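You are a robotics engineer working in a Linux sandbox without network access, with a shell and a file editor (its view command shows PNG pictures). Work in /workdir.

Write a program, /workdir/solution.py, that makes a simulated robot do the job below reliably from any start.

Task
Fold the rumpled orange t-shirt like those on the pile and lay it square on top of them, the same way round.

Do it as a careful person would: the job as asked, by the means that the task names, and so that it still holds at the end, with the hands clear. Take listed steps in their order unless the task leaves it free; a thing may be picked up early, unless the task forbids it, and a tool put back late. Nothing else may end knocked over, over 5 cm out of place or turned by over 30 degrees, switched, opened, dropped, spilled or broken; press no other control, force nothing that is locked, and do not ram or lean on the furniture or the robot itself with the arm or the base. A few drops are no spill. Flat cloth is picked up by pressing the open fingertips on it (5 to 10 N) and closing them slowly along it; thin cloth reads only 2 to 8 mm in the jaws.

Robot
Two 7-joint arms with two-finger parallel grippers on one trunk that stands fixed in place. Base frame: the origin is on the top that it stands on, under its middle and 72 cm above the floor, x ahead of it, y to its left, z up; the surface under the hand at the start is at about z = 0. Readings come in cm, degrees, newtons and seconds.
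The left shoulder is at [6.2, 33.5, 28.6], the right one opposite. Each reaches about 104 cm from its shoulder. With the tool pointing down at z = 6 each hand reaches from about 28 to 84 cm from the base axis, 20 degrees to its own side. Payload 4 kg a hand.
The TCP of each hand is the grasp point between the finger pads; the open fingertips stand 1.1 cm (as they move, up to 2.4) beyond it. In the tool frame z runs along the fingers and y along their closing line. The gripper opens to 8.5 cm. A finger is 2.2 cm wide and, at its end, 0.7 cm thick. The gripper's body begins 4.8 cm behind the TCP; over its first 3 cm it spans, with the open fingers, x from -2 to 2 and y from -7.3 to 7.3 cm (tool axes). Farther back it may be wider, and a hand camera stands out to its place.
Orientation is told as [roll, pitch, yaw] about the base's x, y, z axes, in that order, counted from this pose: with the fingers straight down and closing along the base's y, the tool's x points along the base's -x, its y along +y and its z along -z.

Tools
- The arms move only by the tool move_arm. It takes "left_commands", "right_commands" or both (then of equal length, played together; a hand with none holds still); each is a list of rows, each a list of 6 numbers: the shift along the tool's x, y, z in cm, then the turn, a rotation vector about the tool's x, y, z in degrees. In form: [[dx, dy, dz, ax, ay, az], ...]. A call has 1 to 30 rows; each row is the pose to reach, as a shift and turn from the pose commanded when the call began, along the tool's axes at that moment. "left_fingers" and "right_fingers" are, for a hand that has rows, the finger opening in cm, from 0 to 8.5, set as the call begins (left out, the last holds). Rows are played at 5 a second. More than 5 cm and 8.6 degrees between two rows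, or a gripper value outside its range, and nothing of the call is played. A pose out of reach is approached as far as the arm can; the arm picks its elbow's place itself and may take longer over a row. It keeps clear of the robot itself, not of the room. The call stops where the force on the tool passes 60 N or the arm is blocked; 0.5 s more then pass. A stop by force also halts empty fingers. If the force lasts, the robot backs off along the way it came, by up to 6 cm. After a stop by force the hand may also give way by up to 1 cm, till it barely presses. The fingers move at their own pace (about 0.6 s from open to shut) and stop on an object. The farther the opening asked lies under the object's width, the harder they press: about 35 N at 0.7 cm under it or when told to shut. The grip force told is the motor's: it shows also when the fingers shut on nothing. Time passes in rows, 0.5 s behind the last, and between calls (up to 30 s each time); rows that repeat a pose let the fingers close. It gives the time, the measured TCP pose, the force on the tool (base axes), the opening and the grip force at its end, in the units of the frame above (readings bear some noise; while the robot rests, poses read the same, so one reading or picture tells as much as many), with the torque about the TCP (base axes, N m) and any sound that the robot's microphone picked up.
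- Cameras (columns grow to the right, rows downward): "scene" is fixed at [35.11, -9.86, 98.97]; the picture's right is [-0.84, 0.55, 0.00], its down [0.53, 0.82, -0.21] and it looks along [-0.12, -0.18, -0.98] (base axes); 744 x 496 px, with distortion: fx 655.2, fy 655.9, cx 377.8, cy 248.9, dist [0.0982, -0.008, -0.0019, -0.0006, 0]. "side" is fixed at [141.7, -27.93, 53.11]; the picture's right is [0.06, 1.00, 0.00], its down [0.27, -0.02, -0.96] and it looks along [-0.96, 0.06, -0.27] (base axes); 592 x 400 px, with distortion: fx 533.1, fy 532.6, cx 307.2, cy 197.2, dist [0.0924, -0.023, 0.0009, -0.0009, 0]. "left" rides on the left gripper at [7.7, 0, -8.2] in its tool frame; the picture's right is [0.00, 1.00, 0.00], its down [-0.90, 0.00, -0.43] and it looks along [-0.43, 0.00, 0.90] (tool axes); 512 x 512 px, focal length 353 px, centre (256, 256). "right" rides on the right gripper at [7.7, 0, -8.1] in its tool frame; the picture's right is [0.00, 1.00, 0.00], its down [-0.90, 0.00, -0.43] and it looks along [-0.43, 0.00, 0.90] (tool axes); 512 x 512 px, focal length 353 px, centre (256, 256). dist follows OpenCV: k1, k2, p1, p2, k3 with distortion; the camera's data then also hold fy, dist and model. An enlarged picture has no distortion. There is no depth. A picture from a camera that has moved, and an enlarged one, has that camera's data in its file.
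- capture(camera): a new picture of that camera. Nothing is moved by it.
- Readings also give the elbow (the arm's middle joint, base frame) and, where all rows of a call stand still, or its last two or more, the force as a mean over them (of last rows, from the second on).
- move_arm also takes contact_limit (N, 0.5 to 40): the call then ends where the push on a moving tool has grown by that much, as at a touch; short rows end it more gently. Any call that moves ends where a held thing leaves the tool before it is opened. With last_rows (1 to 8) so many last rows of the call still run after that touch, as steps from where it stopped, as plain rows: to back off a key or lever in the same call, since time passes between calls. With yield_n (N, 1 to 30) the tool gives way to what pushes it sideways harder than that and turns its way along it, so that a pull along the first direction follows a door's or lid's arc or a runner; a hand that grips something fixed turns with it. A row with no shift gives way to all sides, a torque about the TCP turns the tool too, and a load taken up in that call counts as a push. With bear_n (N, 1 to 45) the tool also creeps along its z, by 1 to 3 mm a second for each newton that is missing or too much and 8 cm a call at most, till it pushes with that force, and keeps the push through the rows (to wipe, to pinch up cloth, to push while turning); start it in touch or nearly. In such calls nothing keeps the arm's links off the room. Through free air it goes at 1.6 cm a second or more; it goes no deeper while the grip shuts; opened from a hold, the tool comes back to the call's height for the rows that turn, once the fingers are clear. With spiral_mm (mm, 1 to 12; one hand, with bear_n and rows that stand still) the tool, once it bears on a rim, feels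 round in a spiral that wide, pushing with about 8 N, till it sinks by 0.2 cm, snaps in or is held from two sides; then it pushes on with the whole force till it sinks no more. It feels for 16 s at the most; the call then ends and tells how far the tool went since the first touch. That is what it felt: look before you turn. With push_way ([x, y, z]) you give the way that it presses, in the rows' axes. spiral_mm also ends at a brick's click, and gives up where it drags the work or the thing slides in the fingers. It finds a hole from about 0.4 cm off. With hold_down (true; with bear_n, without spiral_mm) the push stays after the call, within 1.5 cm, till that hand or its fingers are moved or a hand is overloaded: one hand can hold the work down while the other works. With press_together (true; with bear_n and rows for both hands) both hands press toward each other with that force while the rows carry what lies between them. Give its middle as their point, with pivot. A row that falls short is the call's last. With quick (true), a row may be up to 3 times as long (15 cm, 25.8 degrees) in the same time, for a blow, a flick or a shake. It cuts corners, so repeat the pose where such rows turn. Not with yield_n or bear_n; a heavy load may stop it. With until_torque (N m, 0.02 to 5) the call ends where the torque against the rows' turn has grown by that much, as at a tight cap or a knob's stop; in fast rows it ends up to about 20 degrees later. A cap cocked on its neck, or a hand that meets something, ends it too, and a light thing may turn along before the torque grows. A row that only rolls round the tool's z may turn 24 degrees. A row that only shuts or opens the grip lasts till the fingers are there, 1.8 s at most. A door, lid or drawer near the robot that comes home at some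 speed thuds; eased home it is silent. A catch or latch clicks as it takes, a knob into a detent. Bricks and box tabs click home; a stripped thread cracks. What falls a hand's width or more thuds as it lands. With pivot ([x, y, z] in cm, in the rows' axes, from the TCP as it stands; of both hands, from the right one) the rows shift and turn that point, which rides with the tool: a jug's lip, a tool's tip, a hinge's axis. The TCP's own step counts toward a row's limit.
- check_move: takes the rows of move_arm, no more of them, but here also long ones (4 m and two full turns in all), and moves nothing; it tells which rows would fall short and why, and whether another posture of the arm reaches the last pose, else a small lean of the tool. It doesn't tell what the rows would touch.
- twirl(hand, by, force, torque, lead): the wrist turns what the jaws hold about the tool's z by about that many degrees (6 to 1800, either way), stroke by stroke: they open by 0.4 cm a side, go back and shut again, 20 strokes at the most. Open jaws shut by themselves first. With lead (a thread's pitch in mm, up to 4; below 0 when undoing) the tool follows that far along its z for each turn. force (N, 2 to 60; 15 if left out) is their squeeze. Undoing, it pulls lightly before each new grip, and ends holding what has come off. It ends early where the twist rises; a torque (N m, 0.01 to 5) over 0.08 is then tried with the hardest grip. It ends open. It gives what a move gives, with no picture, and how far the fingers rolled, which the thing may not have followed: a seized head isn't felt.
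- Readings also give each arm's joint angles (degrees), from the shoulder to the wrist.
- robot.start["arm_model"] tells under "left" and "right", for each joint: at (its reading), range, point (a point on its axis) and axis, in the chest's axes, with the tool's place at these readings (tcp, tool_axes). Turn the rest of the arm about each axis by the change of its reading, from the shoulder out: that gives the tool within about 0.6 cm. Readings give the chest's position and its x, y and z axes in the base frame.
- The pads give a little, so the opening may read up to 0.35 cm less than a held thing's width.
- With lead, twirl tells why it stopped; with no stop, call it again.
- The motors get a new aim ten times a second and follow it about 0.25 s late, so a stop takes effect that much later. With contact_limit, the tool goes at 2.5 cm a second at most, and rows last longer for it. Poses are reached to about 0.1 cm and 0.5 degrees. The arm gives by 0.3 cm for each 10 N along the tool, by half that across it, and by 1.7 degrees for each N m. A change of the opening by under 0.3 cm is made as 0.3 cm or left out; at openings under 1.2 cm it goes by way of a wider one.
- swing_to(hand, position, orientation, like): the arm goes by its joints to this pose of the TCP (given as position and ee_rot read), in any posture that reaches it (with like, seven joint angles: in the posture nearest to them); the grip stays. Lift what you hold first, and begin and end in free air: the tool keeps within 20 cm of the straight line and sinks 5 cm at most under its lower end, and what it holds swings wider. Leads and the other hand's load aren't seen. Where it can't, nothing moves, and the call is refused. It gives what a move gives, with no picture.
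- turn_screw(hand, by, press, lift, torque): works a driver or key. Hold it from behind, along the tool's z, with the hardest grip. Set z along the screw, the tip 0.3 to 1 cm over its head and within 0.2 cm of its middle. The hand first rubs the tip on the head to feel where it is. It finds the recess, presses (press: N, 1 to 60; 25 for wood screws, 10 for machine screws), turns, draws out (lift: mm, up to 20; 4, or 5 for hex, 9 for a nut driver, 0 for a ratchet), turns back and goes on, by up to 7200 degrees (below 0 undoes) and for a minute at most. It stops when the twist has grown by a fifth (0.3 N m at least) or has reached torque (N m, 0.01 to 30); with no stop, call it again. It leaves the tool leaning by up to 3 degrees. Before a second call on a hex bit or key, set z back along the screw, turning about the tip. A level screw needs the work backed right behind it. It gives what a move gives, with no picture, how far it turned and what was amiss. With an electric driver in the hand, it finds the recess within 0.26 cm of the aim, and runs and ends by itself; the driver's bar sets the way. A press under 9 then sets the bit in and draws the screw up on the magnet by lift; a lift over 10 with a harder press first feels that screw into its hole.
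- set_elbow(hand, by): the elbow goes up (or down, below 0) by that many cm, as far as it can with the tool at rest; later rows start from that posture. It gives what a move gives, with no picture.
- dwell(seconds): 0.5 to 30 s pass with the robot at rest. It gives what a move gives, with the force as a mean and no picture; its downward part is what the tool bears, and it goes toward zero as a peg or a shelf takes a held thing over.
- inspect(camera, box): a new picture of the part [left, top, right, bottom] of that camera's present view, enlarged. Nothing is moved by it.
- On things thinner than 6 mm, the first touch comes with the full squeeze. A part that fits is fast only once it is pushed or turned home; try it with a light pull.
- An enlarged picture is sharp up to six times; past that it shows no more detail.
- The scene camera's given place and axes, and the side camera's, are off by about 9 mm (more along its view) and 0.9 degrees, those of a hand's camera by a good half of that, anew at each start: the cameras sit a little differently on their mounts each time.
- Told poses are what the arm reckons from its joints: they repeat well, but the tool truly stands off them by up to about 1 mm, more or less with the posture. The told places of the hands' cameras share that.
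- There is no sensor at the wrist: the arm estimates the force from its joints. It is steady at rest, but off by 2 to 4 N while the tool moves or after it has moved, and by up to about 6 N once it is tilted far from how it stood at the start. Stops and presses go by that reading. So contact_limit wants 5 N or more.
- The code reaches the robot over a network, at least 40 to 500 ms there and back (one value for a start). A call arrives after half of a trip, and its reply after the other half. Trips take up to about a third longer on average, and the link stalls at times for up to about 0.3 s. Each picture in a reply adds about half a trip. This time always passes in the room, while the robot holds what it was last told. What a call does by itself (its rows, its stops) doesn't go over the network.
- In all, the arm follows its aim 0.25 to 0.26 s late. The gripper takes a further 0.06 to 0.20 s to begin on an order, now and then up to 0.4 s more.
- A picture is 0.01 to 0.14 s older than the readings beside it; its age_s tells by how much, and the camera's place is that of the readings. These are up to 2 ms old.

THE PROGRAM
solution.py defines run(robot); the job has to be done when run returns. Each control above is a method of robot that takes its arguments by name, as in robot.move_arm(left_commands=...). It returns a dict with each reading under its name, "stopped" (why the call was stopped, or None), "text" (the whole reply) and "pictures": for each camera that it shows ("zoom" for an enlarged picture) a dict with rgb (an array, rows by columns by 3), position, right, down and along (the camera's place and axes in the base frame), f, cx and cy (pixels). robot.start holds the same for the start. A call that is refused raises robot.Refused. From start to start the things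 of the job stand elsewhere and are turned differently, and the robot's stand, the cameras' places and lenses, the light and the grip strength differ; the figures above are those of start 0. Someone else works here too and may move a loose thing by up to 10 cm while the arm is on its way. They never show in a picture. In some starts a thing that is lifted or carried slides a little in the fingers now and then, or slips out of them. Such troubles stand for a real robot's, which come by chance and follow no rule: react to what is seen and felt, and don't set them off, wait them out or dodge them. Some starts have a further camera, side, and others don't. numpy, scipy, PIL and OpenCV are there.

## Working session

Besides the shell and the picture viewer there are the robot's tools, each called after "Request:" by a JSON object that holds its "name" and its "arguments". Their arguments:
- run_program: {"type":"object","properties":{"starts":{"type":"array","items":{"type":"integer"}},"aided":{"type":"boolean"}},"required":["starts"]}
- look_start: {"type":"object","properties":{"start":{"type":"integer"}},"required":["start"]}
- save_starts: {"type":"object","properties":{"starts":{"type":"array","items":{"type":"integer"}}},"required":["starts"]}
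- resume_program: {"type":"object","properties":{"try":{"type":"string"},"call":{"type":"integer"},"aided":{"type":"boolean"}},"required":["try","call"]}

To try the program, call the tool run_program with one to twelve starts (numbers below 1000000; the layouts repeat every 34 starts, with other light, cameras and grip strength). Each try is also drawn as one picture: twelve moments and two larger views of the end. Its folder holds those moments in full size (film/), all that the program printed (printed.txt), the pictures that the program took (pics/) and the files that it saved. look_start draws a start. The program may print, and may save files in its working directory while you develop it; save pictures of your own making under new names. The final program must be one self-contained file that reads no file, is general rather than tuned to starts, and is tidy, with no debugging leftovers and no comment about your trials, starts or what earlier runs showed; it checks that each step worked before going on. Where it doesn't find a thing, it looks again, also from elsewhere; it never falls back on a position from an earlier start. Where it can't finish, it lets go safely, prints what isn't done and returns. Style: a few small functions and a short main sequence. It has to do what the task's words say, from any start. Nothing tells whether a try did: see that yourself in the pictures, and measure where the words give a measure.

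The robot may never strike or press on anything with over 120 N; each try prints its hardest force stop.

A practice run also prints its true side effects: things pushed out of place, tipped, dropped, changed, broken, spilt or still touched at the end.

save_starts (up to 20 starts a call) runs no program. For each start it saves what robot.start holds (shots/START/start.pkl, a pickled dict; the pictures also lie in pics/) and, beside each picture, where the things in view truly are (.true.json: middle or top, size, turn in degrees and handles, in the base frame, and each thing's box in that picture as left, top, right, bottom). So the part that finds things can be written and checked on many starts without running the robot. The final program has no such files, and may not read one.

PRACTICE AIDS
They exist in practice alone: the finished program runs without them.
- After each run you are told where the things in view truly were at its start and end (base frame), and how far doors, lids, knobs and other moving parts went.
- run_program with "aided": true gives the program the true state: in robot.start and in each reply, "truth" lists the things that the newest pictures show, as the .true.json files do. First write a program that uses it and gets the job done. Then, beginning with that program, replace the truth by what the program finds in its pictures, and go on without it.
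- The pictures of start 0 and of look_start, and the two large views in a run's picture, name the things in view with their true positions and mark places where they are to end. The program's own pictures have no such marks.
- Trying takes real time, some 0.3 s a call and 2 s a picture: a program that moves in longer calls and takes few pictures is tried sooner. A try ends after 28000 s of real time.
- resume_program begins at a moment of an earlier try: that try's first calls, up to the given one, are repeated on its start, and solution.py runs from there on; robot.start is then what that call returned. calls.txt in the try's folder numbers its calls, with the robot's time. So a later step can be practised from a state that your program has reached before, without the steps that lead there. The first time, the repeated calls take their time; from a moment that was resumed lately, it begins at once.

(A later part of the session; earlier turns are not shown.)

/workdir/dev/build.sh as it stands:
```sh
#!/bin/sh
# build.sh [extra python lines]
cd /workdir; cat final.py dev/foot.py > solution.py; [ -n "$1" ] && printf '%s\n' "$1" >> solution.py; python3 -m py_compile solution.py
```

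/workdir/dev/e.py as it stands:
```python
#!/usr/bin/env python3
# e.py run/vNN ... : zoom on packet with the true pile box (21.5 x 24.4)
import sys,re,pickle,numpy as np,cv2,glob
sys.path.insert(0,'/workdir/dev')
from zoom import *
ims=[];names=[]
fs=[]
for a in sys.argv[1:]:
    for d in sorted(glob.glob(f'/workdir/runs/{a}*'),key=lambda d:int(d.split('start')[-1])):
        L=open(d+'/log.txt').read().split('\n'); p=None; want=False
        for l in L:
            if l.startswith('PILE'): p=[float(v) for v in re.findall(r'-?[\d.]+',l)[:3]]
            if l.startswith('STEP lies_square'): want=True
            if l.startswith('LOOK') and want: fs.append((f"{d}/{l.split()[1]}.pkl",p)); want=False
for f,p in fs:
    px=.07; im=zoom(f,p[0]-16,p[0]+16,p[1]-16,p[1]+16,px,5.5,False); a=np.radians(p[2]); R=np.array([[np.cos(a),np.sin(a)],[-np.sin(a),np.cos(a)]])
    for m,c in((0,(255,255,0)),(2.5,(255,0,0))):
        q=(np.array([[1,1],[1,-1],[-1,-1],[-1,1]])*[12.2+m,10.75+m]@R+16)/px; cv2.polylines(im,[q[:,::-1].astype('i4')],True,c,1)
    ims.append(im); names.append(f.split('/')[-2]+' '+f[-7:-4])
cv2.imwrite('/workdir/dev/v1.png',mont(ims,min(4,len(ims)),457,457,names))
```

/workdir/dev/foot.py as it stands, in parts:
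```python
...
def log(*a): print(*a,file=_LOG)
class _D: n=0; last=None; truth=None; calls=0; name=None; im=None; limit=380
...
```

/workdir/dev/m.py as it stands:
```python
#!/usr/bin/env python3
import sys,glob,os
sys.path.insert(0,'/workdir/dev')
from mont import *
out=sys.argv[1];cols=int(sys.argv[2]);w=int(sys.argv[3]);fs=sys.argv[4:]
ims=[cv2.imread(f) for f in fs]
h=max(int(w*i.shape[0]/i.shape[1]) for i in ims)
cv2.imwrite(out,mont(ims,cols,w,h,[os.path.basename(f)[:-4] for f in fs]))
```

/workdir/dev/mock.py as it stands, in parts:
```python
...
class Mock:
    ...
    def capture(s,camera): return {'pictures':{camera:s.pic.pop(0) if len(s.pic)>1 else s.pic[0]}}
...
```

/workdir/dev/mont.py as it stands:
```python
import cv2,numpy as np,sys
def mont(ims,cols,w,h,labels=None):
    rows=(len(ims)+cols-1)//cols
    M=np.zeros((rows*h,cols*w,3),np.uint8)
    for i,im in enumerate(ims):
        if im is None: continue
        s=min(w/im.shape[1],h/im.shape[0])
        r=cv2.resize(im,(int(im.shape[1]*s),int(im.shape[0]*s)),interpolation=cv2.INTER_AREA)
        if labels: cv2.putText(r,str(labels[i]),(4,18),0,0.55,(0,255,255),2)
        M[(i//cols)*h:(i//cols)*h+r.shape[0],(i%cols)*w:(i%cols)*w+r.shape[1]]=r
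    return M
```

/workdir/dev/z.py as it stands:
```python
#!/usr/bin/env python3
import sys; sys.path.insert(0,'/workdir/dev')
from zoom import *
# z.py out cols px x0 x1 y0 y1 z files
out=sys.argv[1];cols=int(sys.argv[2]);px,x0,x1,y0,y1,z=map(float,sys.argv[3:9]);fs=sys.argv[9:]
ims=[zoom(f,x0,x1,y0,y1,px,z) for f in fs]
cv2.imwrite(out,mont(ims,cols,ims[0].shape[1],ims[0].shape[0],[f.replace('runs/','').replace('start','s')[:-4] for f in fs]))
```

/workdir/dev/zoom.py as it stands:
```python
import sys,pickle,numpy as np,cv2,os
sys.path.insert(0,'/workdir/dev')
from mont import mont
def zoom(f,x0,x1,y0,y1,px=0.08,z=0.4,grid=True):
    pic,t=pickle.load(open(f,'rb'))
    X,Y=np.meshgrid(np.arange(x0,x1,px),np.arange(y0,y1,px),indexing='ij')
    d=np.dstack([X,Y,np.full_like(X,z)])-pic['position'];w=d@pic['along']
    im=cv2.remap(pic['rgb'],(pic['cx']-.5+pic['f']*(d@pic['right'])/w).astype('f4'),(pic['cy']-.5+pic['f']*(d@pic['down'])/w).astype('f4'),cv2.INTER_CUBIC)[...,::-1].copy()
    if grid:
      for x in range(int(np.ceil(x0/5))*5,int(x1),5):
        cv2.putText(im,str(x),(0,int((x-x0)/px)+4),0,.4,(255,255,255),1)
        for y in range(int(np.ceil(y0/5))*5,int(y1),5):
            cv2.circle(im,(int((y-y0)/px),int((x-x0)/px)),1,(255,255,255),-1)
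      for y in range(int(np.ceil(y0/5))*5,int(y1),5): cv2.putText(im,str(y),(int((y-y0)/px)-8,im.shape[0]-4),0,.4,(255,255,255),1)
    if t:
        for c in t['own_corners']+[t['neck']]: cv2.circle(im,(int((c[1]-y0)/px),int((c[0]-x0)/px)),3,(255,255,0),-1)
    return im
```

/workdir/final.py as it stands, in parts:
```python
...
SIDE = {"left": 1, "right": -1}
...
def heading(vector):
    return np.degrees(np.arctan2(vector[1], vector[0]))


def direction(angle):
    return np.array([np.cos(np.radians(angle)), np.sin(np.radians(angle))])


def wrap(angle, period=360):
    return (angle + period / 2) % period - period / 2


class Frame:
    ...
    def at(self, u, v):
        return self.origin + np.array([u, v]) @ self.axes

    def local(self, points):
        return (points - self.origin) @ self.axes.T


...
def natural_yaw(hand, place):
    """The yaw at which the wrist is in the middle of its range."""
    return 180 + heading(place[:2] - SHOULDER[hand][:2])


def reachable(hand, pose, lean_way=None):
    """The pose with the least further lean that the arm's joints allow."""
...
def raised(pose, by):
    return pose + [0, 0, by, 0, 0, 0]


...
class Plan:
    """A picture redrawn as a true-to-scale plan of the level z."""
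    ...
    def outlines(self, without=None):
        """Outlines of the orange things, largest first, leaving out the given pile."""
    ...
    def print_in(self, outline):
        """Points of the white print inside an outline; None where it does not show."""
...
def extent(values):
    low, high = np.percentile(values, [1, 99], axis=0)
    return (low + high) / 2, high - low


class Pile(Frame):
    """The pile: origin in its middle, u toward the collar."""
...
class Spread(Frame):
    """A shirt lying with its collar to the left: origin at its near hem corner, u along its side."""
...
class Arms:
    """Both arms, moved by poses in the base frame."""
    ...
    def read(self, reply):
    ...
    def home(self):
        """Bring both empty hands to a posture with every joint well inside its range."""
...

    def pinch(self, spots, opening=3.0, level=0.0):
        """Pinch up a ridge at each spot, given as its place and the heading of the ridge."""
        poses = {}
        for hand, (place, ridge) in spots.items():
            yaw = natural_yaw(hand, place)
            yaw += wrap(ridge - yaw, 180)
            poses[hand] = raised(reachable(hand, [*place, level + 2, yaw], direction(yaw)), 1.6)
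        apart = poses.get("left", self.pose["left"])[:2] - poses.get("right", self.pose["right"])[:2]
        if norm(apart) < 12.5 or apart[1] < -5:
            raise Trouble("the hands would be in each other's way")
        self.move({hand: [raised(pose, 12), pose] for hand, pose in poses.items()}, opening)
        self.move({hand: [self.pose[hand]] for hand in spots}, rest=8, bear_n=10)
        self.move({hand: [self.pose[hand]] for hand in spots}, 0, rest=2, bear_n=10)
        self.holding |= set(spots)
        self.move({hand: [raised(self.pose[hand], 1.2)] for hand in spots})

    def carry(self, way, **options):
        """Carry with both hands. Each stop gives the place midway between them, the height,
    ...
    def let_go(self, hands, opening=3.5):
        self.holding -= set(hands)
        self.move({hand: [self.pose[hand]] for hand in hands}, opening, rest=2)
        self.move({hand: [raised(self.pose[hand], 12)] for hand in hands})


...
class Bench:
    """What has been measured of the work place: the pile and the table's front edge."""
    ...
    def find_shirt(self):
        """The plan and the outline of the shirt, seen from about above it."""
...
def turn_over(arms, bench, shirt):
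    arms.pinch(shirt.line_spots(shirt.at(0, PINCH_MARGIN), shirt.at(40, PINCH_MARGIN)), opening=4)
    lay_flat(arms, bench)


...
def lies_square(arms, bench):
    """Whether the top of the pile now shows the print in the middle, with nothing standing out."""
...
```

View /workdir/dev/v.png

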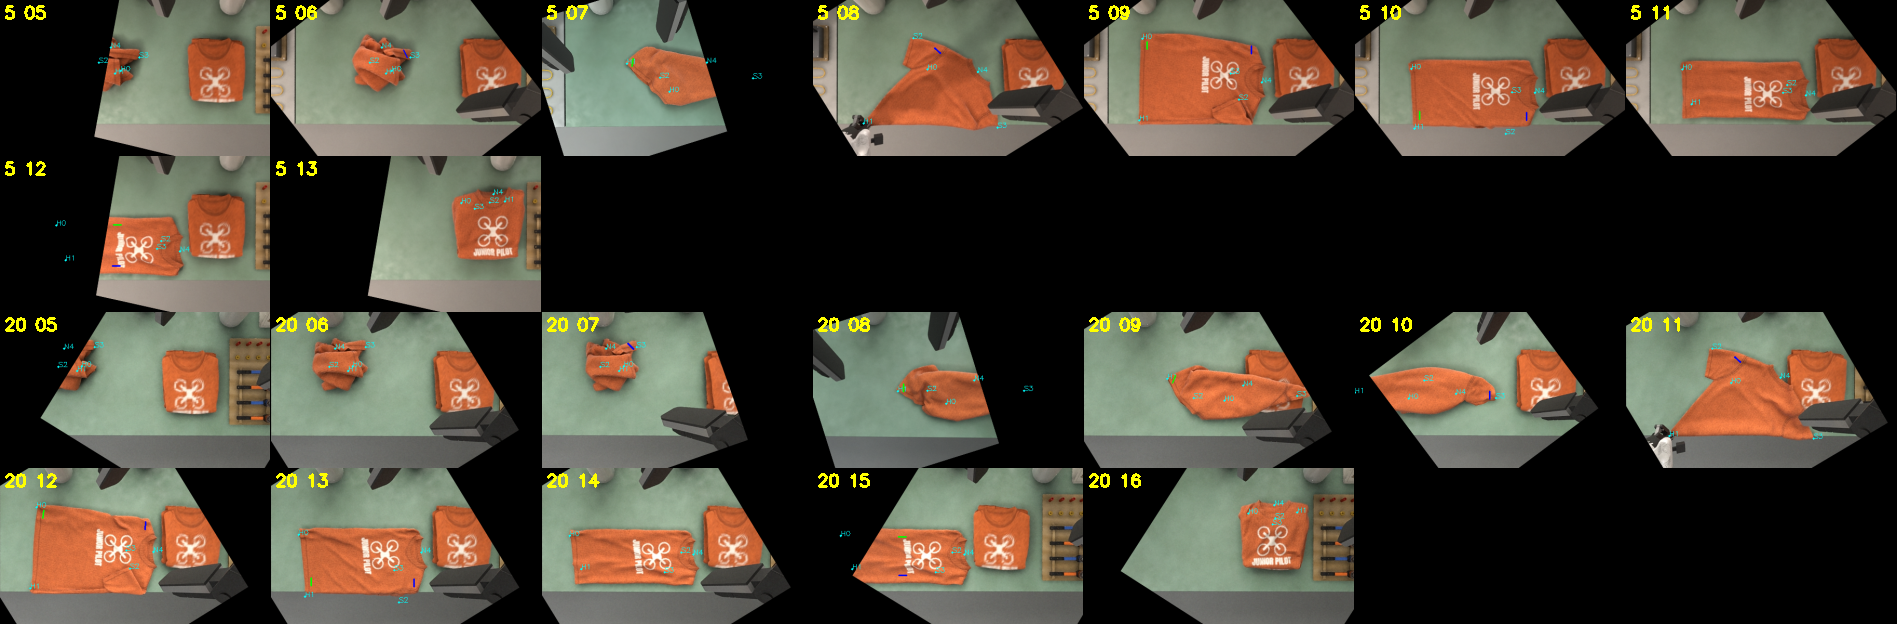

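```bash
cd /workdir && cat > dev/t3.py <<'E'
import sys,glob,pickle,re; sys.path.insert(0,'/workdir')
from final import *
np.set_printoptions(precision=1,suppress=True,linewidth=200)
for d in sorted(glob.glob(f'runs/{sys.argv[1]}*')):
    p=None
    for l in open(d+'/log.txt'):
        if l.startswith('PILE'): q=[float(v) for v in re.findall(r'-?[\d.]+',l)[:6]]; p=Pile(q[:2],q[2],np.array(q[3:5]),q[5])
        if l.startswith('LOOK'): name=l.split()[1]
        if l.startswith('SPREAD'):
            pic,t=pickle.load(open(f'{d}/{name}.pkl','rb')); plan=Plan(pic); o=plan.outlines(without=p)[0]; s=Spread(plan,o)
            if getattr(s,'length',0)>38 and s.chest:
                pr=plan.print_in(o); u,v=s.chest.local(pr).T
                text=u<np.percentile(u,1)+3
                # centres
                a=s.chest.at(*extent(s.chest.local(pr[text]))[0]); b=s.chest.at(*extent(s.chest.local(pr[~text&(u>np.percentile(u,1)+4)]))[0])
                a2=pr[text].mean(0); b2=pr[u>np.percentile(u,1)+4].mean(0)
                n=np.array(t['neck'][:2]); hc=np.mean([c[:2] for c in t['own_corners'][:2]],0)
                print(d[5:],name,int(s.flat),'side %.1f text %.1f ext %.1f cent %.1f | neck %.1f hem %.1f'%(s.angle,s.chest.angle,heading(b-a),heading(b2-a2),heading(n-s.chest.origin),heading(s.chest.origin-hc)),s.print_at,s.print_size,'w %.1f l %.1f wav %.2f'%(s.width,s.length,s.waver))
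E
python3 dev/t3.py 014; python3 dev/z.py dev/v1.png 3 0.1 15 60 -45 20 0.4 runs/014_start5/v09.pkl runs/014_start5/v10.pkl runs/014_start5/v11.pkl runs/014_start20/v12.pkl runs/014_start20/v13.pkl runs/014_start20/v14.pkl
```

```text
014_start1 v10 1 side 83.4 text 85.5 ext 84.7 cent 84.6 | neck 84.6 hem 86.8 [31.1 14.3] [13.6 13.5] w 27.8 l 46.6 wav 0.17
014_start1 v11 1 side 88.4 text 94.0 ext 93.1 cent 92.6 | neck 91.3 hem 96.9 [31.1  9.9] [13.9 13.1] w 24.0 l 47.2 wav 0.41
014_start1 v12 1 side 88.8 text 93.3 ext 89.6 cent 89.8 | neck 88.6 hem 86.8 [31.5 10.4] [13.8 12.9] w 21.2 l 47.7 wav 0.28
014_start20 v12 1 side 83.6 text 87.1 ext 86.0 cent 85.6 | neck 84.7 hem 89.7 [30.7 13.7] [13.5 12.9] w 32.1 l 45.8 wav 0.12
014_start20 v13 1 side 89.7 text 96.2 ext 94.1 cent 93.3 | neck 92.4 hem 98.2 [30.2  9.9] [13.7 13. ] w 25.0 l 46.1 wav 0.39
014_start20 v14 1 side 90.4 text 97.4 ext 91.7 cent 91.5 | neck 90.1 hem 88.1 [30.6  9.8] [13.6 12.3] w 20.4 l 46.6 wav 0.33
014_start5 v09 1 side 87.6 text 88.7 ext 88.0 cent 87.2 | neck 80.6 hem 93.1 [30.7 15. ] [13.4 12.8] w 34.0 l 46.9 wav 0.20
014_start5 v10 1 side 89.6 text 90.8 ext 91.0 cent 89.5 | neck 88.0 hem 95.7 [30.8 11.8] [13.8 13. ] w 25.6 l 47.7 wav 0.32
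014_start5 v11 1 side 88.9 text 91.9 ext 91.5 cent 90.8 | neck 87.3 hem 84.9 [31.  12.1] [14.  12.4] w 21.2 l 47.3 wav 0.27
014_start9 v10 1 side 82.2 text 86.0 ext 83.6 cent 82.3 | neck 78.6 hem 84.5 [29.5 12.7] [13.3 13.1] w 32.0 l 43.3 wav 0.63
014_start9 v11 0 side 79.1 text 95.7 ext 100.1 cent 101.2 | neck 95.3 hem 94.8 [29.4  8.3] [13.6 11.7] w 29.4 l 46.1 wav 0.93
014_start9 v12 0 side 82.4 text 94.9 ext 92.1 cent 92.1 | neck 91.3 hem 83.5 [30.6  8.9] [14.4 10.8] w 20.8 l 47.5 wav 0.56
```

View /workdir/dev/v1.png

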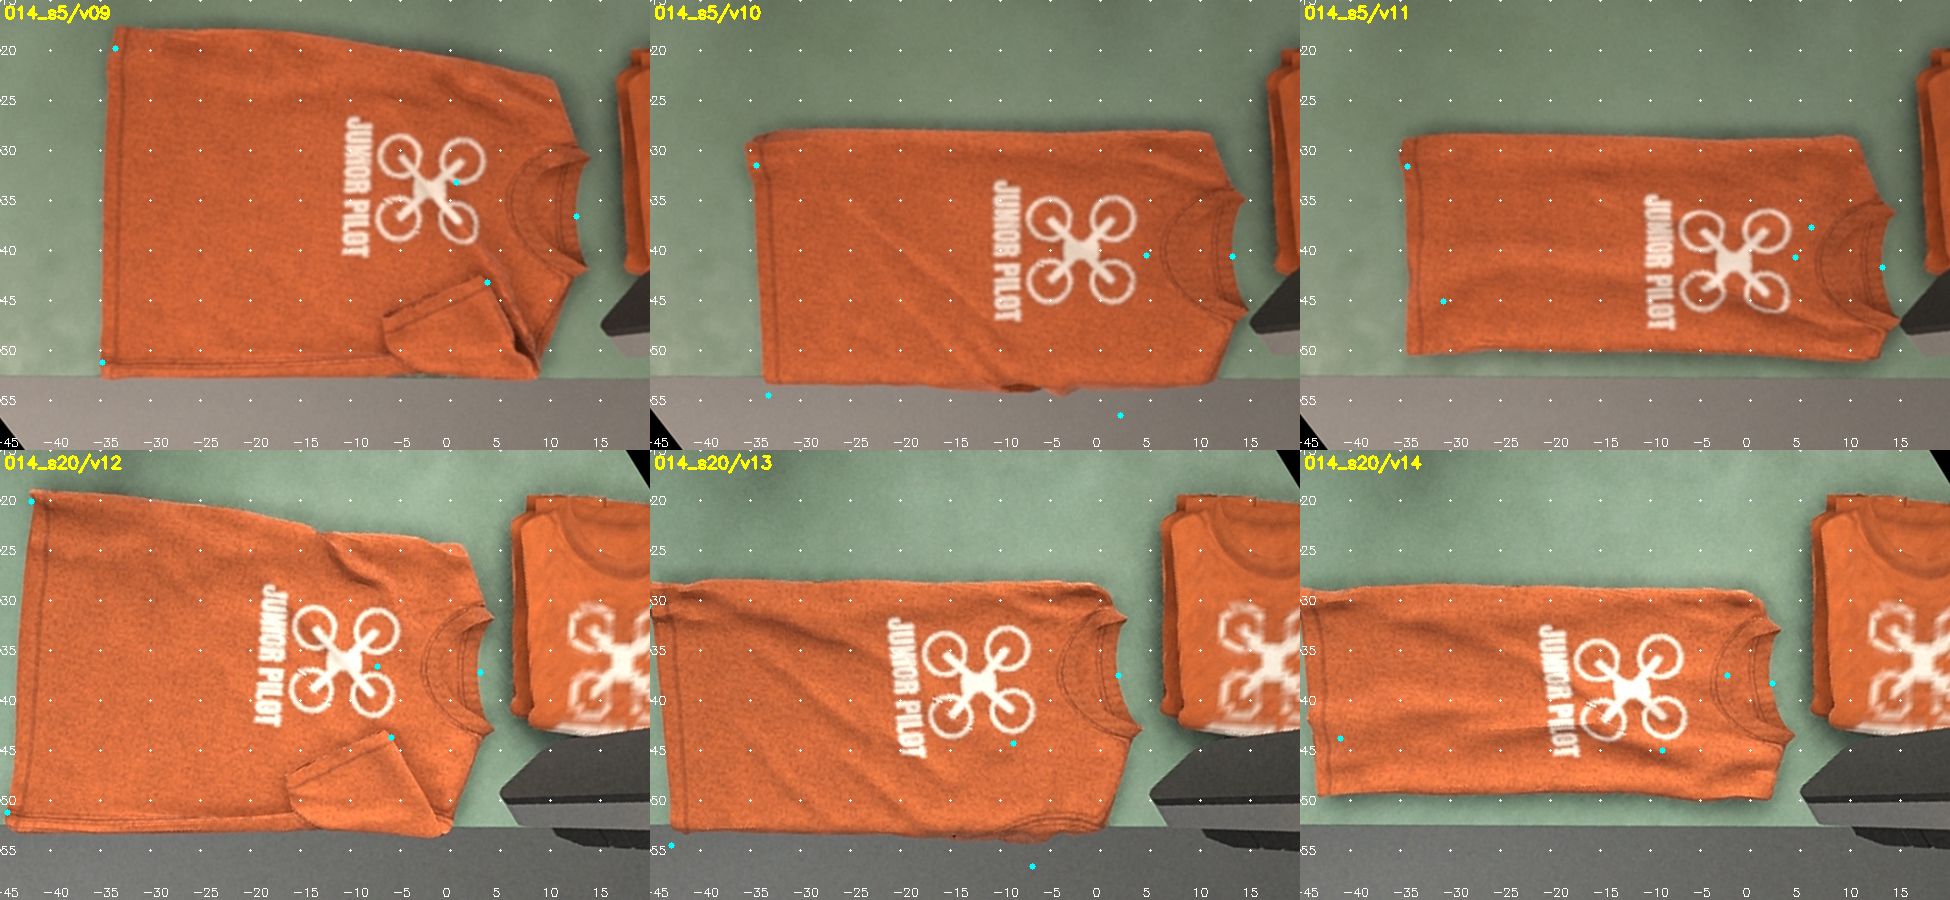

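```bash
cd /workdir && python3 dev/e.py 014 && ls runs/014_start5/film runs/012_start1 runs/013_start1 | head -80
```

```text
runs/012_start1:
calls.txt
film
film.png
g.pkl
g.png
g.st
h1_left.png
h1_side.png
h3_left.png
h3_right.png
i_end.pkl
i_end.png
i_end.st
log.txt
pics
printed.txt
solution.py

runs/013_start1:
calls.txt
film
film.png
h1_left.png
h1_side.png
h3_left.png
h3_right.png
i_end.pkl
i_end.png
i_end.st
log.txt
pics
printed.txt
solution.py

runs/014_start5/film:
00_0s.png
01_16s.png
02_34s.png
03_47s.png
04_63s.png
05_78s.png
06_95s.png
07_110s.png
08_126s.png
09_142s.png
10_174s.png
11_191s.png
```

View /workdir/dev/v1.png

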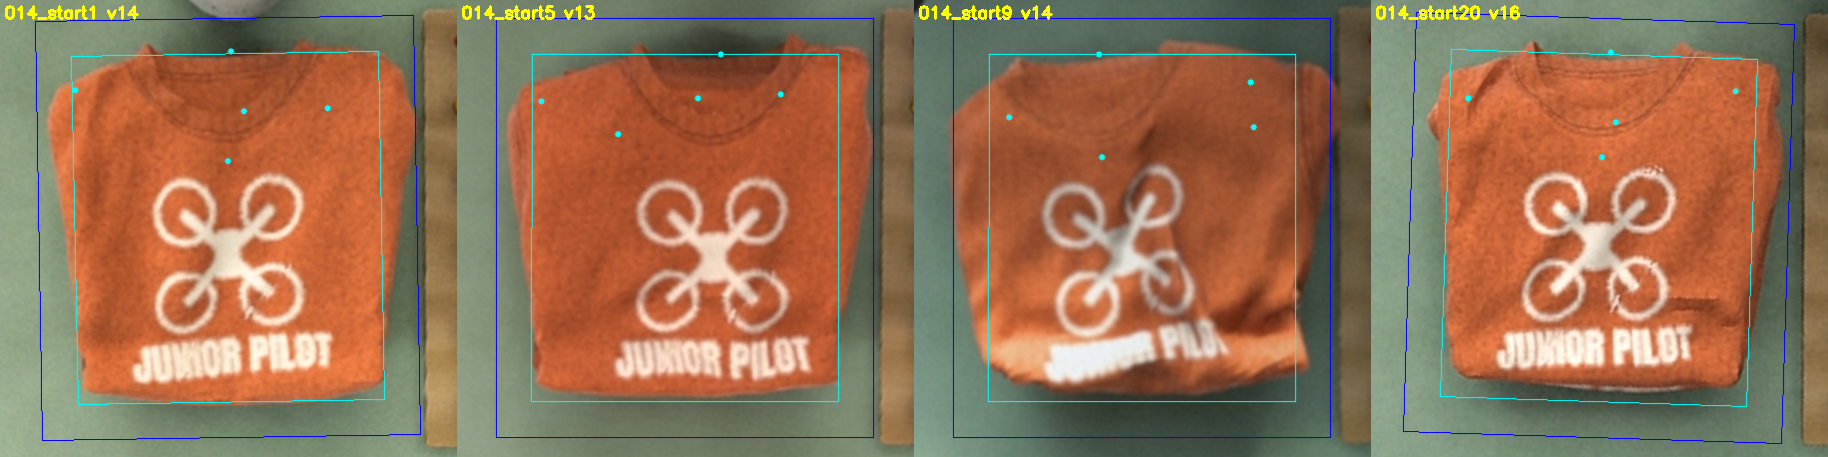

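```bash
cd /workdir && python3 dev/m.py dev/v.png 4 470 runs/012_start1/h1_left.png runs/012_start1/h1_side.png runs/012_start1/h3_left.png runs/012_start1/h3_right.png runs/013_start1/h1_left.png runs/013_start1/h1_side.png runs/013_start1/h3_left.png runs/013_start1/h3_right.png; grep -A14 'STEP halve' runs/014_start5/log.txt | cut -c1-220; grep -A14 'STEP halve' runs/014_start20/log.txt | cut -c1-220; diff runs/012_start1/solution.py runs/013_start1/solution.py
```

```text
STEP halve_onto_pile call 62
    63 l [ 47.2 -11.    3.3] F [-0.3, -2.1, -0.3] w 7.04 n 17 t166 r7 [ 39  56 -16  69  16  56 -56] 
    63 r [ 31.7 -10.9   3.4] F [-0.6, -1.4, 0.1] w 7.04 n 17 t166 r7 [ 30  34 -13 126  21  21 -62] 
    64 l [ 47.3 -11.    2. ] F [-0.4, -0.4, 9.7] w 7.17 n 9 t168 r20 [ 39  57 -15  69  16  54 -56] 
    64 r [ 31.7 -10.9   1.9] F [0.0, -1.3, 9.0] w 7.1 n 9 t168 r20 [ 32  36 -11 126  22  18 -63] 
    65 l [ 47.4 -11.2   2.8] F [0.4, -1.3, 9.8] w 0.67 n 3 t174 r74 [ 39  57 -15  69  16  54 -56] 
    65 r [ 31.8 -10.8   2.7] F [1.2, -0.4, 9.5] w 0.61 n 3 t174 r74 [ 31  35 -12 126  21  20 -62] 
    66 l [ 47.2 -11.    3.2] F [1.4, -2.0, 0.1] w 0.64 n 1 t175 r10 [ 39  56 -15  69  16  55 -56] 
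    66 r [ 31.7 -11.    3.5] F [-1.7, -2.2, -0.1] w 0.61 n 1 t175 r10 [ 30  34 -13 126  20  21 -62] 
PINCH {'left': ([47.2, -11.1], 179, 0.64), 'right': ([31.6, -10.8], 179, 0.61)} span 15.5
    67 l [39.2 35.2  9.9] F [0.7, -0.6, 2.0] w 0.64 n 30 t182 r75 [  2  23   7 124  -4  33 -80] 
    67 r [39.3 19.4  9.5] F [-0.8, -2.4, -0.6] w 0.51 n 30 t182 r75 [ 42  58 -37  61  33  69  11] 
    68 l [40.7 35.2  7.6] F [-0.6, 0.7, 2.0] w 0.64 n 1 t182 r13 [  1  27   6 123  -6  29 -79] 
    68 r [40.6 19.4  7.7] F [-0.9, -1.7, 2.9] w 0.51 n 1 t182 r13 [ 42  60 -36  59  33  69  13] 
    69 l [40.8 35.2  7.6] F [-0.4, 2.1, 0.5] w 3.04 n 3 t184 r20 [  1  27   6 123  -6  29 -79] 
STEP halve_onto_pile call 87
    88 l [ 46.5 -20.9   3.4] F [-5.8, 17.5, 3.8] w 7.0 n 16 t229 r6 [ 45  65 -19  50  18  64 -60] 
    88 r [ 31.6 -22.1   3.5] F [4.6, -18.2, -2.7] w 7.04 n 16 t229 r6 [ 12  30  -9 137   7  12 -31] 
    89 l [ 46.5 -20.9   2. ] F [-8.2, 21.6, 9.5] w 7.08 n 9 t231 r19 [ 45  66 -19  50  19  63 -60] 
    89 r [ 31.6 -22.1   2.1] F [5.4, -21.4, 7.6] w 7.13 n 9 t231 r19 [ 14  33  -7 138   9   9 -33] 
    90 l [ 46.5 -21.7   2.8] F [0.9, -0.8, 6.7] w 0.76 n 3 t237 r64 [ 47  67 -18  44  18  68 -61] 
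    90 r [ 31.5 -21.3   2.8] F [-1.3, -1.3, 11.0] w 0.6 n 3 t237 r64 [ 20  31  -4 137  10  10 -34] 
    91 l [ 46.4 -21.5   3.5] F [0.0, -0.6, -1.4] w 0.71 n 1 t238 r10 [ 47  67 -18  44  18  70 -61] 
    91 r [ 31.4 -21.5   3.6] F [0.4, -0.6, -1.5] w 0.6 n 1 t238 r10 [ 20  29  -4 137  10  13 -33] 
PINCH {'left': ([46.3, -21.5], 180, 0.71), 'right': ([31.5, -21.6], 180, 0.6)} span 15.0
    92 l [38.  24.  11.3] F [-0.3, -0.3, -0.6] w 0.71 n 30 t245 r67 [  15   21    0  123    0   35 -104] 
    92 r [37.5  8.6 11.1] F [-0.1, -1.3, 0.3] w 0.52 n 30 t245 r67 [ 36  43 -28  86  23  56  17] 
    93 l [40.4 23.8  7.4] F [-4.6, -1.9, 8.0] w 0.76 n 2 t246 r12 [  14   28    0  122    0   29 -103] 
    93 r [39.9  8.6  7.5] F [-2.1, -1.3, 6.6] w 0.52 n 2 t246 r12 [ 35  48 -27  84  24  53  19] 
    94 l [40.4 23.8  7.5] F [-0.1, -0.5, 1.6] w 3.04 n 3 t248 r28 [  14   28    0  122    0   29 -103] 
```

View /workdir/dev/v.png

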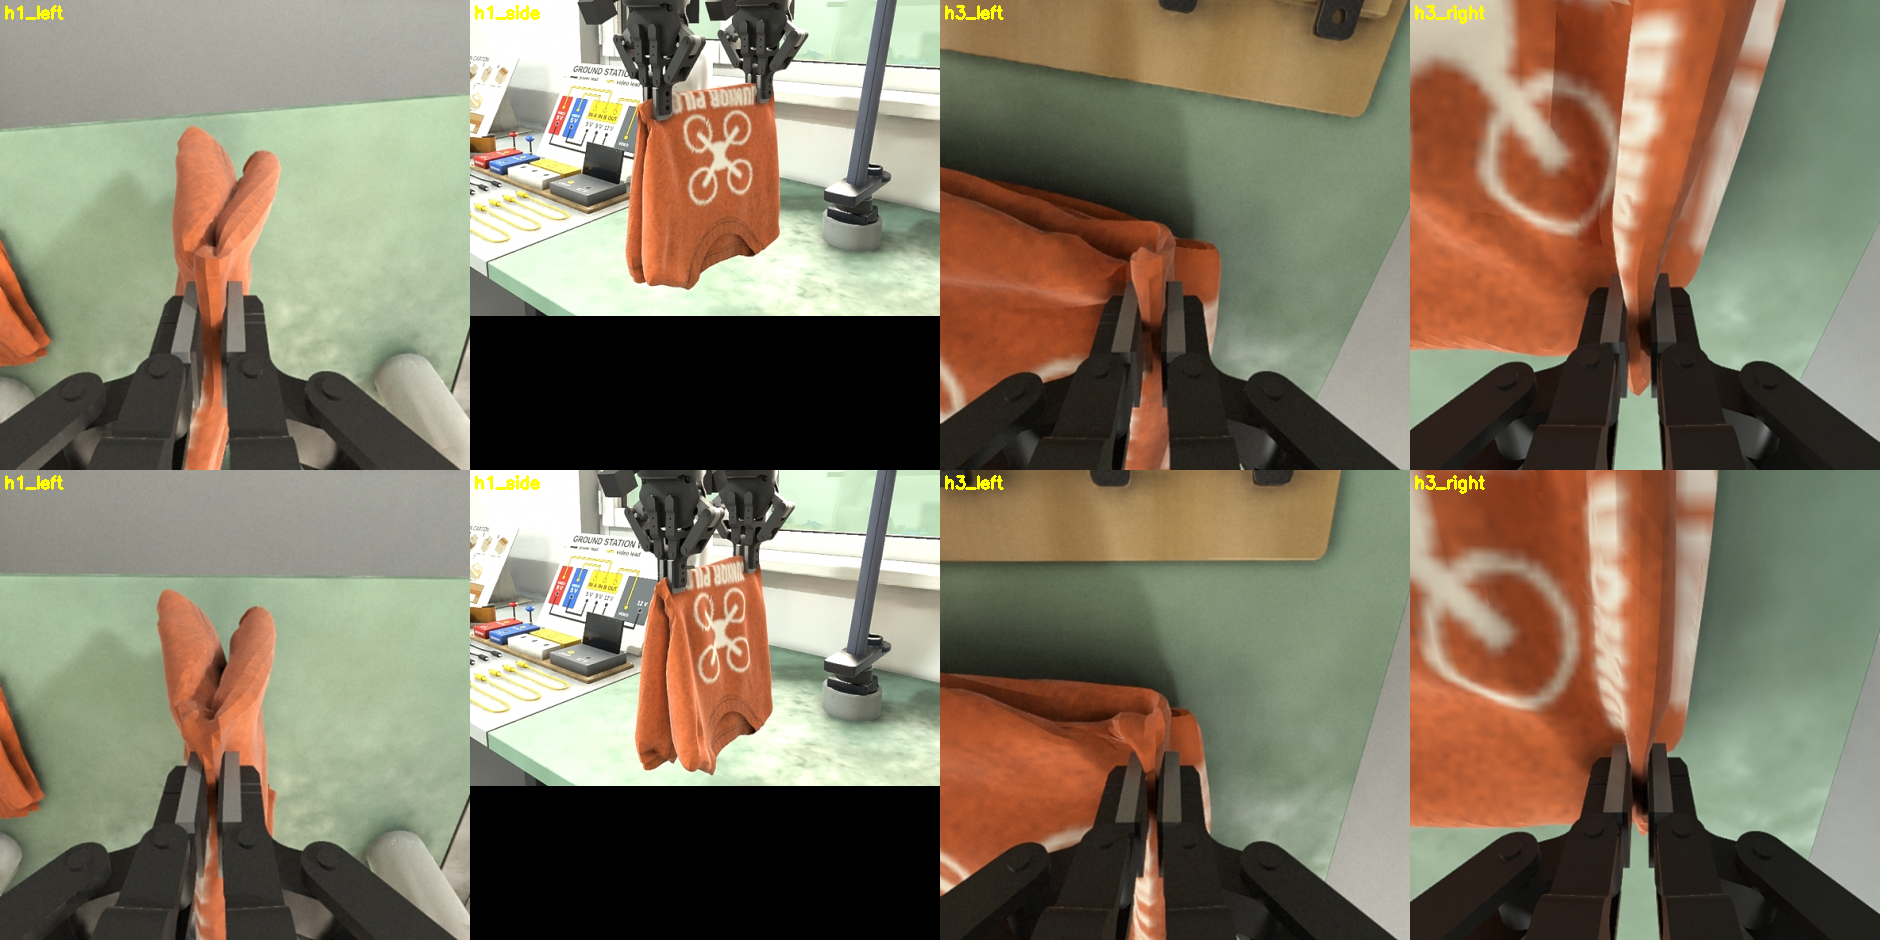

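```bash
cd /workdir && python3 - <<'E'
import pickle,json,glob,numpy as np
s=pickle.load(open('shots/0/start.pkl','rb'))
for h in('left','right'):
    m=s['arm_model'][h]
    js=m['joints'] if isinstance(m,dict) and 'joints' in m else m
    print(h,js if h=='left' else '')
for k in range(34):
    f=glob.glob(f'shots/{k}/pics/*scene.true.json')
    if not f: continue
    t=json.load(open(f[0])); t=t if isinstance(t,list) else t.get('things',t)
    p=[q for q in t if q['name'].startswith('folded')]; sh=[q for q in t if q['name']=='orange t-shirt']
    print(k,p and (p[0]['centre'],p[0]['yaw']),sh and (sh[0].get('centre'),sh[0]['own_corners'][3]))
E
cat dev/kin.py | head -60
```

```text
left {'at': [23.06, 39.59, -22.38, 50.81, 14.05, 91.73, 139.77], 'range': [[-175.0, 175.0], [-126.0, 126.0], [-175.0, 175.0], [2.0, 145.0], [-175.0, 175.0], [-117.0, 117.0], [-175.0, 175.0]], 'point': [[6.0, 33.0, -12.83], [6.21, 33.49, 0.0], [18.8, 28.83, 16.21], [30.73, 23.11, 32.58], [46.23, 9.18, 33.36], [54.3, 2.33, 33.68], [54.29, 2.32, 16.94]], 'axis': [[0.0, 0.0, -1.0], [0.3917, 0.9201, 0.0], [0.5864, -0.2496, 0.7706], [0.6322, 0.7358, -0.2427], [0.7631, -0.6456, 0.0301], [0.6459, 0.7634, -0.0001], [-0.0001, 0.0, -1.0]], 'slides': [False, False, False, False, False, False, False], 'tcp': [54.29, 2.32, 2.73], 'tool_axes': [[-1.0, 0.0, 0.0001], [0.0, 1.0, 0.0], [-0.0001, 0.0, -1.0]]}
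right 
0 ([37.0, 32.3, 3.1], 91.0) ([26.2, -14.8, 3.3], [20.3, -4.3, 1.1])
1 [] ([20.8, -14.1, 3.3], [21.8, -2.1, 1.1])
2 [] ([28.6, -15.0, 3.3], [24.6, -3.7, 1.1])
3 ([37.0, 32.3, 3.1], 91.0) ([26.9, -13.9, 3.3], [28.7, -2.0, 1.1])
4 [] ([26.3, -16.2, 3.3], [21.4, -5.2, 1.1])
5 [] ([29.7, -14.0, 3.3], [27.1, -2.3, 1.1])
6 [] ([31.0, -18.9, 3.3], [26.8, -7.7, 1.1])
7 [] ([24.7, -7.2, 3.3], [24.6, 4.8, 1.1])
8 [] ([15.9, -7.8, 3.3], [14.7, 4.2, 1.1])
9 ([37.0, 22.3, 3.1], 91.0) ([29.5, -25.1, 3.3], [26.6, -13.4, 1.1])
10 [] ([30.7, -16.3, 3.3], [24.7, -5.9, 1.1])
11 [] ([23.9, -21.0, 3.3], [20.1, -9.7, 1.1])
12 [] ([23.0, -14.9, 3.3], [22.3, -2.9, 1.1])
13 [] ([36.6, -16.1, 3.3], [34.6, -4.3, 1.1])
14 ([37.0, 32.3, 3.1], 91.0) ([32.8, -14.6, 3.3], [34.9, -2.8, 1.1])
15 [] ([21.1, -7.9, 3.3], [23.6, 3.8, 1.1])
16 [] ([28.4, -14.8, 3.3], [31.0, -3.1, 1.1])
17 ([37.0, 22.3, 3.1], 91.0) ([32.3, -20.2, 3.3], [29.7, -8.5, 1.1])
18 ([37.0, 22.3, 3.1], 91.0) ([30.1, -27.4, 3.3], [29.9, -15.4, 1.1])
19 [] ([25.2, -13.7, 3.3], [21.2, -2.4, 1.1])
20 ([32.0, 17.3, 3.1], 91.0) ([25.2, -29.5, 3.3], [18.5, -19.5, 1.1])
21 [] ([27.3, -7.4, 3.3], [27.9, 4.6, 1.1])
22 ([37.0, 32.3, 3.1], 91.0) ([34.7, -13.7, 3.3], [28.1, -3.6, 1.1])
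23 [] ([29.9, -9.7, 3.3], [26.3, 1.8, 1.1])
24 [] ([32.6, -7.2, 3.3], [31.8, 4.8, 1.1])
25 [] ([26.1, -16.7, 3.3], [22.2, -5.4, 1.1])
26 ([32.0, 17.3, 3.1], 91.0) ([23.3, -29.5, 3.3], [16.3, -19.7, 1.1])
27 ([37.0, 22.3, 3.1], 91.0) ([37.1, -19.3, 3.3], [36.1, -7.3, 1.1])
28 ([32.0, 17.3, 3.1], 91.0) ([27.2, -22.8, 3.3], [23.5, -11.3, 1.1])
29 [] ([21.3, -13.7, 3.3], [17.7, -2.2, 1.1])
30 [] ([29.0, -7.7, 3.3], [26.4, 4.0, 1.1])
31 [] ([28.9, -15.8, 3.3], [24.1, -4.8, 1.1])
32 [] ([31.2, -20.0, 3.3], [32.2, -8.0, 1.1])
33 [] ([28.6, -6.8, 3.3], [26.7, 5.0, 1.1])
import numpy as np,pickle
from scipy.spatial.transform import Rotation as Rot
from lib0 import ori
def rod(a,t):
    K=np.array([[0,-a[2],a[1]],[a[2],0,-a[0]],[-a[1],a[0],0]])
    return np.eye(3)+np.sin(t)*K+(1-np.cos(t))*K@K
class Arm:
    def __init__(s,start,h):
        m=start['arm_model'][h]; s.at=np.array(m['at']); s.lim=np.array(m['range']); c=np.array(start['chest position'])
        s.pt=np.array(m['point'])+c; s.ax=np.array(m['axis']); s.ax/=np.linalg.norm(s.ax,axis=1)[:,None]
        s.tcp=np.array(m['tcp'])+c; s.R=np.array(m['tool_axes']).T
    def fk(s,q):
        R=np.eye(3);t=np.zeros(3);P=[];A=[]
        for i in range(7):
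            p=R@s.pt[i]+t;a=R@s.ax[i];P.append(p);A.append(a)
            Q=rod(a,np.radians(q[i]-s.at[i]));R=Q@R;t=Q@(t-p)+p
        return R@s.tcp+t,R@s.R,np.array(P),np.array(A)
    def ik(s,p,R,q,pref=None,n=80):
        q=np.array(q,float)
        for _ in range(n):
            x,Rx,P,A=s.fk(q)
            e=np.r_[p-x,30*Rot.from_matrix(R@Rx.T).as_rotvec()]
            J=np.r_[np.cross(A,x-P).T,30*A.T]
            Ji=J.T@np.linalg.inv(J@J.T+4*np.eye(6))
            d=Ji@e
            if pref is not None and _<n-15: d+=(np.eye(7)-Ji@J)@(np.radians(pref-q)*np.array([.1,0,.3,0,.3,0,0]))
            d*=min(1,0.3/np.abs(d).max())
            q=np.clip(q+np.degrees(d),s.lim[:,0],s.lim[:,1])
        return q,np.linalg.norm(e)
```

```bash
cd /workdir
python3 - <<'E'
import re
s=open('final.py').read()
s=s.replace('''    def pinch(self, spots, opening=3.0, level=0.0):
        """Pinch up a ridge at each spot, given as its place and the heading of the ridge."""
        poses = {}
        for hand, (place, ridge) in spots.items():
            yaw = natural_yaw(hand, place)
            yaw += wrap(ridge - yaw, 180)
            poses[hand] = raised(reachable(hand, [*place, level + 2, yaw], direction(yaw)), 1.6)
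        apart = poses.get("left", self.pose["left"])[:2] - poses.get("right", self.pose["right"])[:2]
        if norm(apart) < 12.5 or apart[1] < -5:
''','''    def pinch(self, spots, opening=3.0, level=0.0, splay=0):
        """Pinch up a ridge at each spot, given as its place and the heading of the ridge."""
        places = {hand: spots.get(hand, [self.pose[hand][:2]])[0] for hand in SIDE}
        apart, poses = places["left"] - places["right"], {}
        for hand, (place, ridge) in spots.items():
            yaw = natural_yaw(hand, place)
            yaw += wrap(ridge - yaw, 180)
            lean = -SIDE[hand] * splay * apart / norm(apart)
            poses[hand] = raised(reachable(hand, [*place, level + 2, yaw, *lean], direction(yaw)), 1.6)
        if norm(apart) < 12.5 - splay / 4 or apart[1] < -5:
''')
open('final.py','w').write(s)
E
cat > dev/x1.py <<'E'
_D.limit=999
def _run(robot):
    arms=Arms(robot); arms.home(); bench=Bench(arms)
    plan,outline=bench.find_shirt(); shirt=Spread(plan,outline); pile=bench.pile
    M=MARG
    waist = min(shirt.length / 2 - 0.5, shirt.length - pile.size[0] - 0.7)
    arms.pinch({"left": (shirt.at(waist, shirt.width - M), shirt.angle + 90),
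                "right": (shirt.at(waist, M), shirt.angle + 90)}, opening=7, splay=SPLAY)
    span, here = arms.span() + 0.3, shirt.at(waist, shirt.width / 2)
    begin, end = shirt.angle - 90, pile.angle - 90
    above, fold = pile.at(11, 0), 2.9 - pile.size[0] / 2
    swing = [(here + (above - here) * part + [4 * np.sin(np.pi * part), 0], 31, begin + wrap(end - begin) * part, span, 0)
             for part in np.linspace(0, 1, 4)]
    lay = [(pile.at(u, 0), pile.top + z, end, span, 0) for u, z in ((11, 22), (2, 17), (-6, 8), (fold, 4))]
    arms.carry(swing[:1])
    for c in('side','left','right'):
        try: cv2.imwrite('h_'+c+'.png',robot.capture(camera=c)['pictures'][c]['rgb'][...,::-1])
        except Exception: pass
    arms.carry(swing[1:] + lay)
    arms.let_go(SIDE, opening=3)
    lies_square(arms,bench)
E
dev/build.sh "$(cat dev/x1.py)
MARG,SPLAY=4.6,18"
```

```text
(no output)
```

Request:
{"name": "resume_program", "arguments": {"try": "010_start1", "call": 48, "aided": true}}

```text
start 1: the program ran to its end; ended at 199 s after 28 calls; force stops 0; side effects: none; picture: runs/015_start1/film.png
truly, at the start (base frame, cm): orange t-shirt middle [20.8, -14.1, 3.3], its own corners (two of the hem, then the upper outer ends) [[24.6, -10.6, 3.5], [24.8, -13.1, 0.1], [19.0, -17.7, 0.1], [21.8, -2.1, 1.1]], the middle of its top edge [14.9, -11.7, 0.2], 17% lying open
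truly, at the end (base frame, cm): orange t-shirt middle [26.9, 32.7, 5.5], its own corners (two of the hem, then the upper outer ends) [[18.2, 21.9, 5.1], [19.5, 35.8, 5.0], [18.8, 31.3, 5.8], [22.6, 32.9, 4.8]], the middle of its top edge [14.8, 33.1, 3.9], 29% lying open; folded orange t-shirt middle [27.0, 32.3, 3.1], turned 91.0 degrees
```

```bash
cd /workdir; cut -c1-200 runs/015_start1/log.txt | grep -v '^LOOK' | tail -22; python3 dev/e.py 015; python3 dev/m.py dev/v.png 4 470 runs/015_start1/h_*.png dev/v1.png
```

```text
SPREAD 93.7 {'origin': [25.4, -29.9], 'angle': 91.4, 'flat': 1.0, 'width': 20.1, 'length': 46.8, 'waver': 0.2, 'print_at': [31.5, 10.4], 'print_size': [14.2, 12.5]}
    16 l [40.4 -6.5  3.6] F [0.6, -1.0, -2.0] w 7.05 n 17 t170 r11 [ 37  55  -8  74  -6  64 -41] 
    16 r [29.2 -6.9  3.7] F [-0.4, 1.1, -1.4] w 7.05 n 17 t170 r11 [  50   34  -15  135   84   24 -143] 
    17 l [39.9 -6.7  2.1] F [-0.2, -1.1, 8.1] w 7.09 n 9 t173 r35 [ 37  56  -8  75  -6  61 -40] 
    17 r [29.7 -6.9  2.2] F [-1.6, -2.9, 10.2] w 7.12 n 9 t173 r35 [  50   37  -14  135   92   23 -150] 
    18 l [40.1 -6.9  3. ] F [-1.2, -0.5, 9.8] w 0.85 n 3 t179 r126 [ 37  55  -8  74  -6  62 -41] 
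    18 r [29.7 -6.9  3. ] F [0.2, -1.0, 10.4] w 0.75 n 3 t179 r126 [  50   35  -14  135   89   24 -147] 
    19 l [40.  -6.6  3.5] F [-0.3, -1.4, -0.7] w 0.81 n 1 t180 r23 [ 37  55  -8  74  -6  63 -41] 
    19 r [29.6 -6.9  3.9] F [0.3, -2.4, -0.5] w 0.72 n 1 t180 r23 [  50   34  -15  134   83   24 -141] 
PINCH {'left': ([40.3, -6.6], 181, 0.81), 'right': ([29.4, -6.9], 181, 0.72)} span 10.4
    20 l [40.2 -6.5 31. ] F [-0.1, -1.1, -1.1] w 0.75 n 7 t182 r45 [ 38  41  -8  49  -7 102 -47] 
    20 r [29.6 -6.9 31. ] F [0.8, -0.3, -0.2] w 0.72 n 7 t182 r45 [ 14   0 -47 108  18  62 -67] 
    24 l [35.3 37.8  8. ] F [-1.4, -0.1, -0.1] w 0.75 n 23 t188 r106 [ -4  29  28 128 -42  44 -22] 
    24 r [35.5 27.   8. ] F [-1.1, -1.6, 0.0] w 0.72 n 23 t188 r106 [ 35  63 -55  72  51  51  -1] 
    25 l [35.4 37.8  8. ] F [-1.4, -0.7, -0.9] w 2.96 n 3 t191 r49 [ -4  29  28 128 -43  44 -22] 
    25 r [35.5 27.1  7.9] F [0.2, -3.1, -1.9] w 3.04 n 3 t191 r49 [ 35  63 -55  72  51  51  -1] 
    26 l [35.3 37.8 20. ] F [-0.4, -0.6, -1.9] w 2.96 n 3 t193 r19 [  3  12  35 119 -25  62 -43] 
    26 r [35.5 27.1 19.8] F [-0.3, -0.6, 1.2] w 3.04 n 3 t193 r19 [ 35  56 -60  63  45  65   3] 
STEP lies_square call 26
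    27 l [23.5 32.4 47.4] F [0.5, 0.2, -1.8] w 8.52 n 22 t199 r7 [ 25 -25   9  94   6 100 -13] 
    27 r [ 30.  -64.   42.2] F [-0.4, 0.6, 0.9] w 8.52 n 22 t199 r7 [-73  12 -28  72   6  95  -5] 
RESULT lies_square True
```

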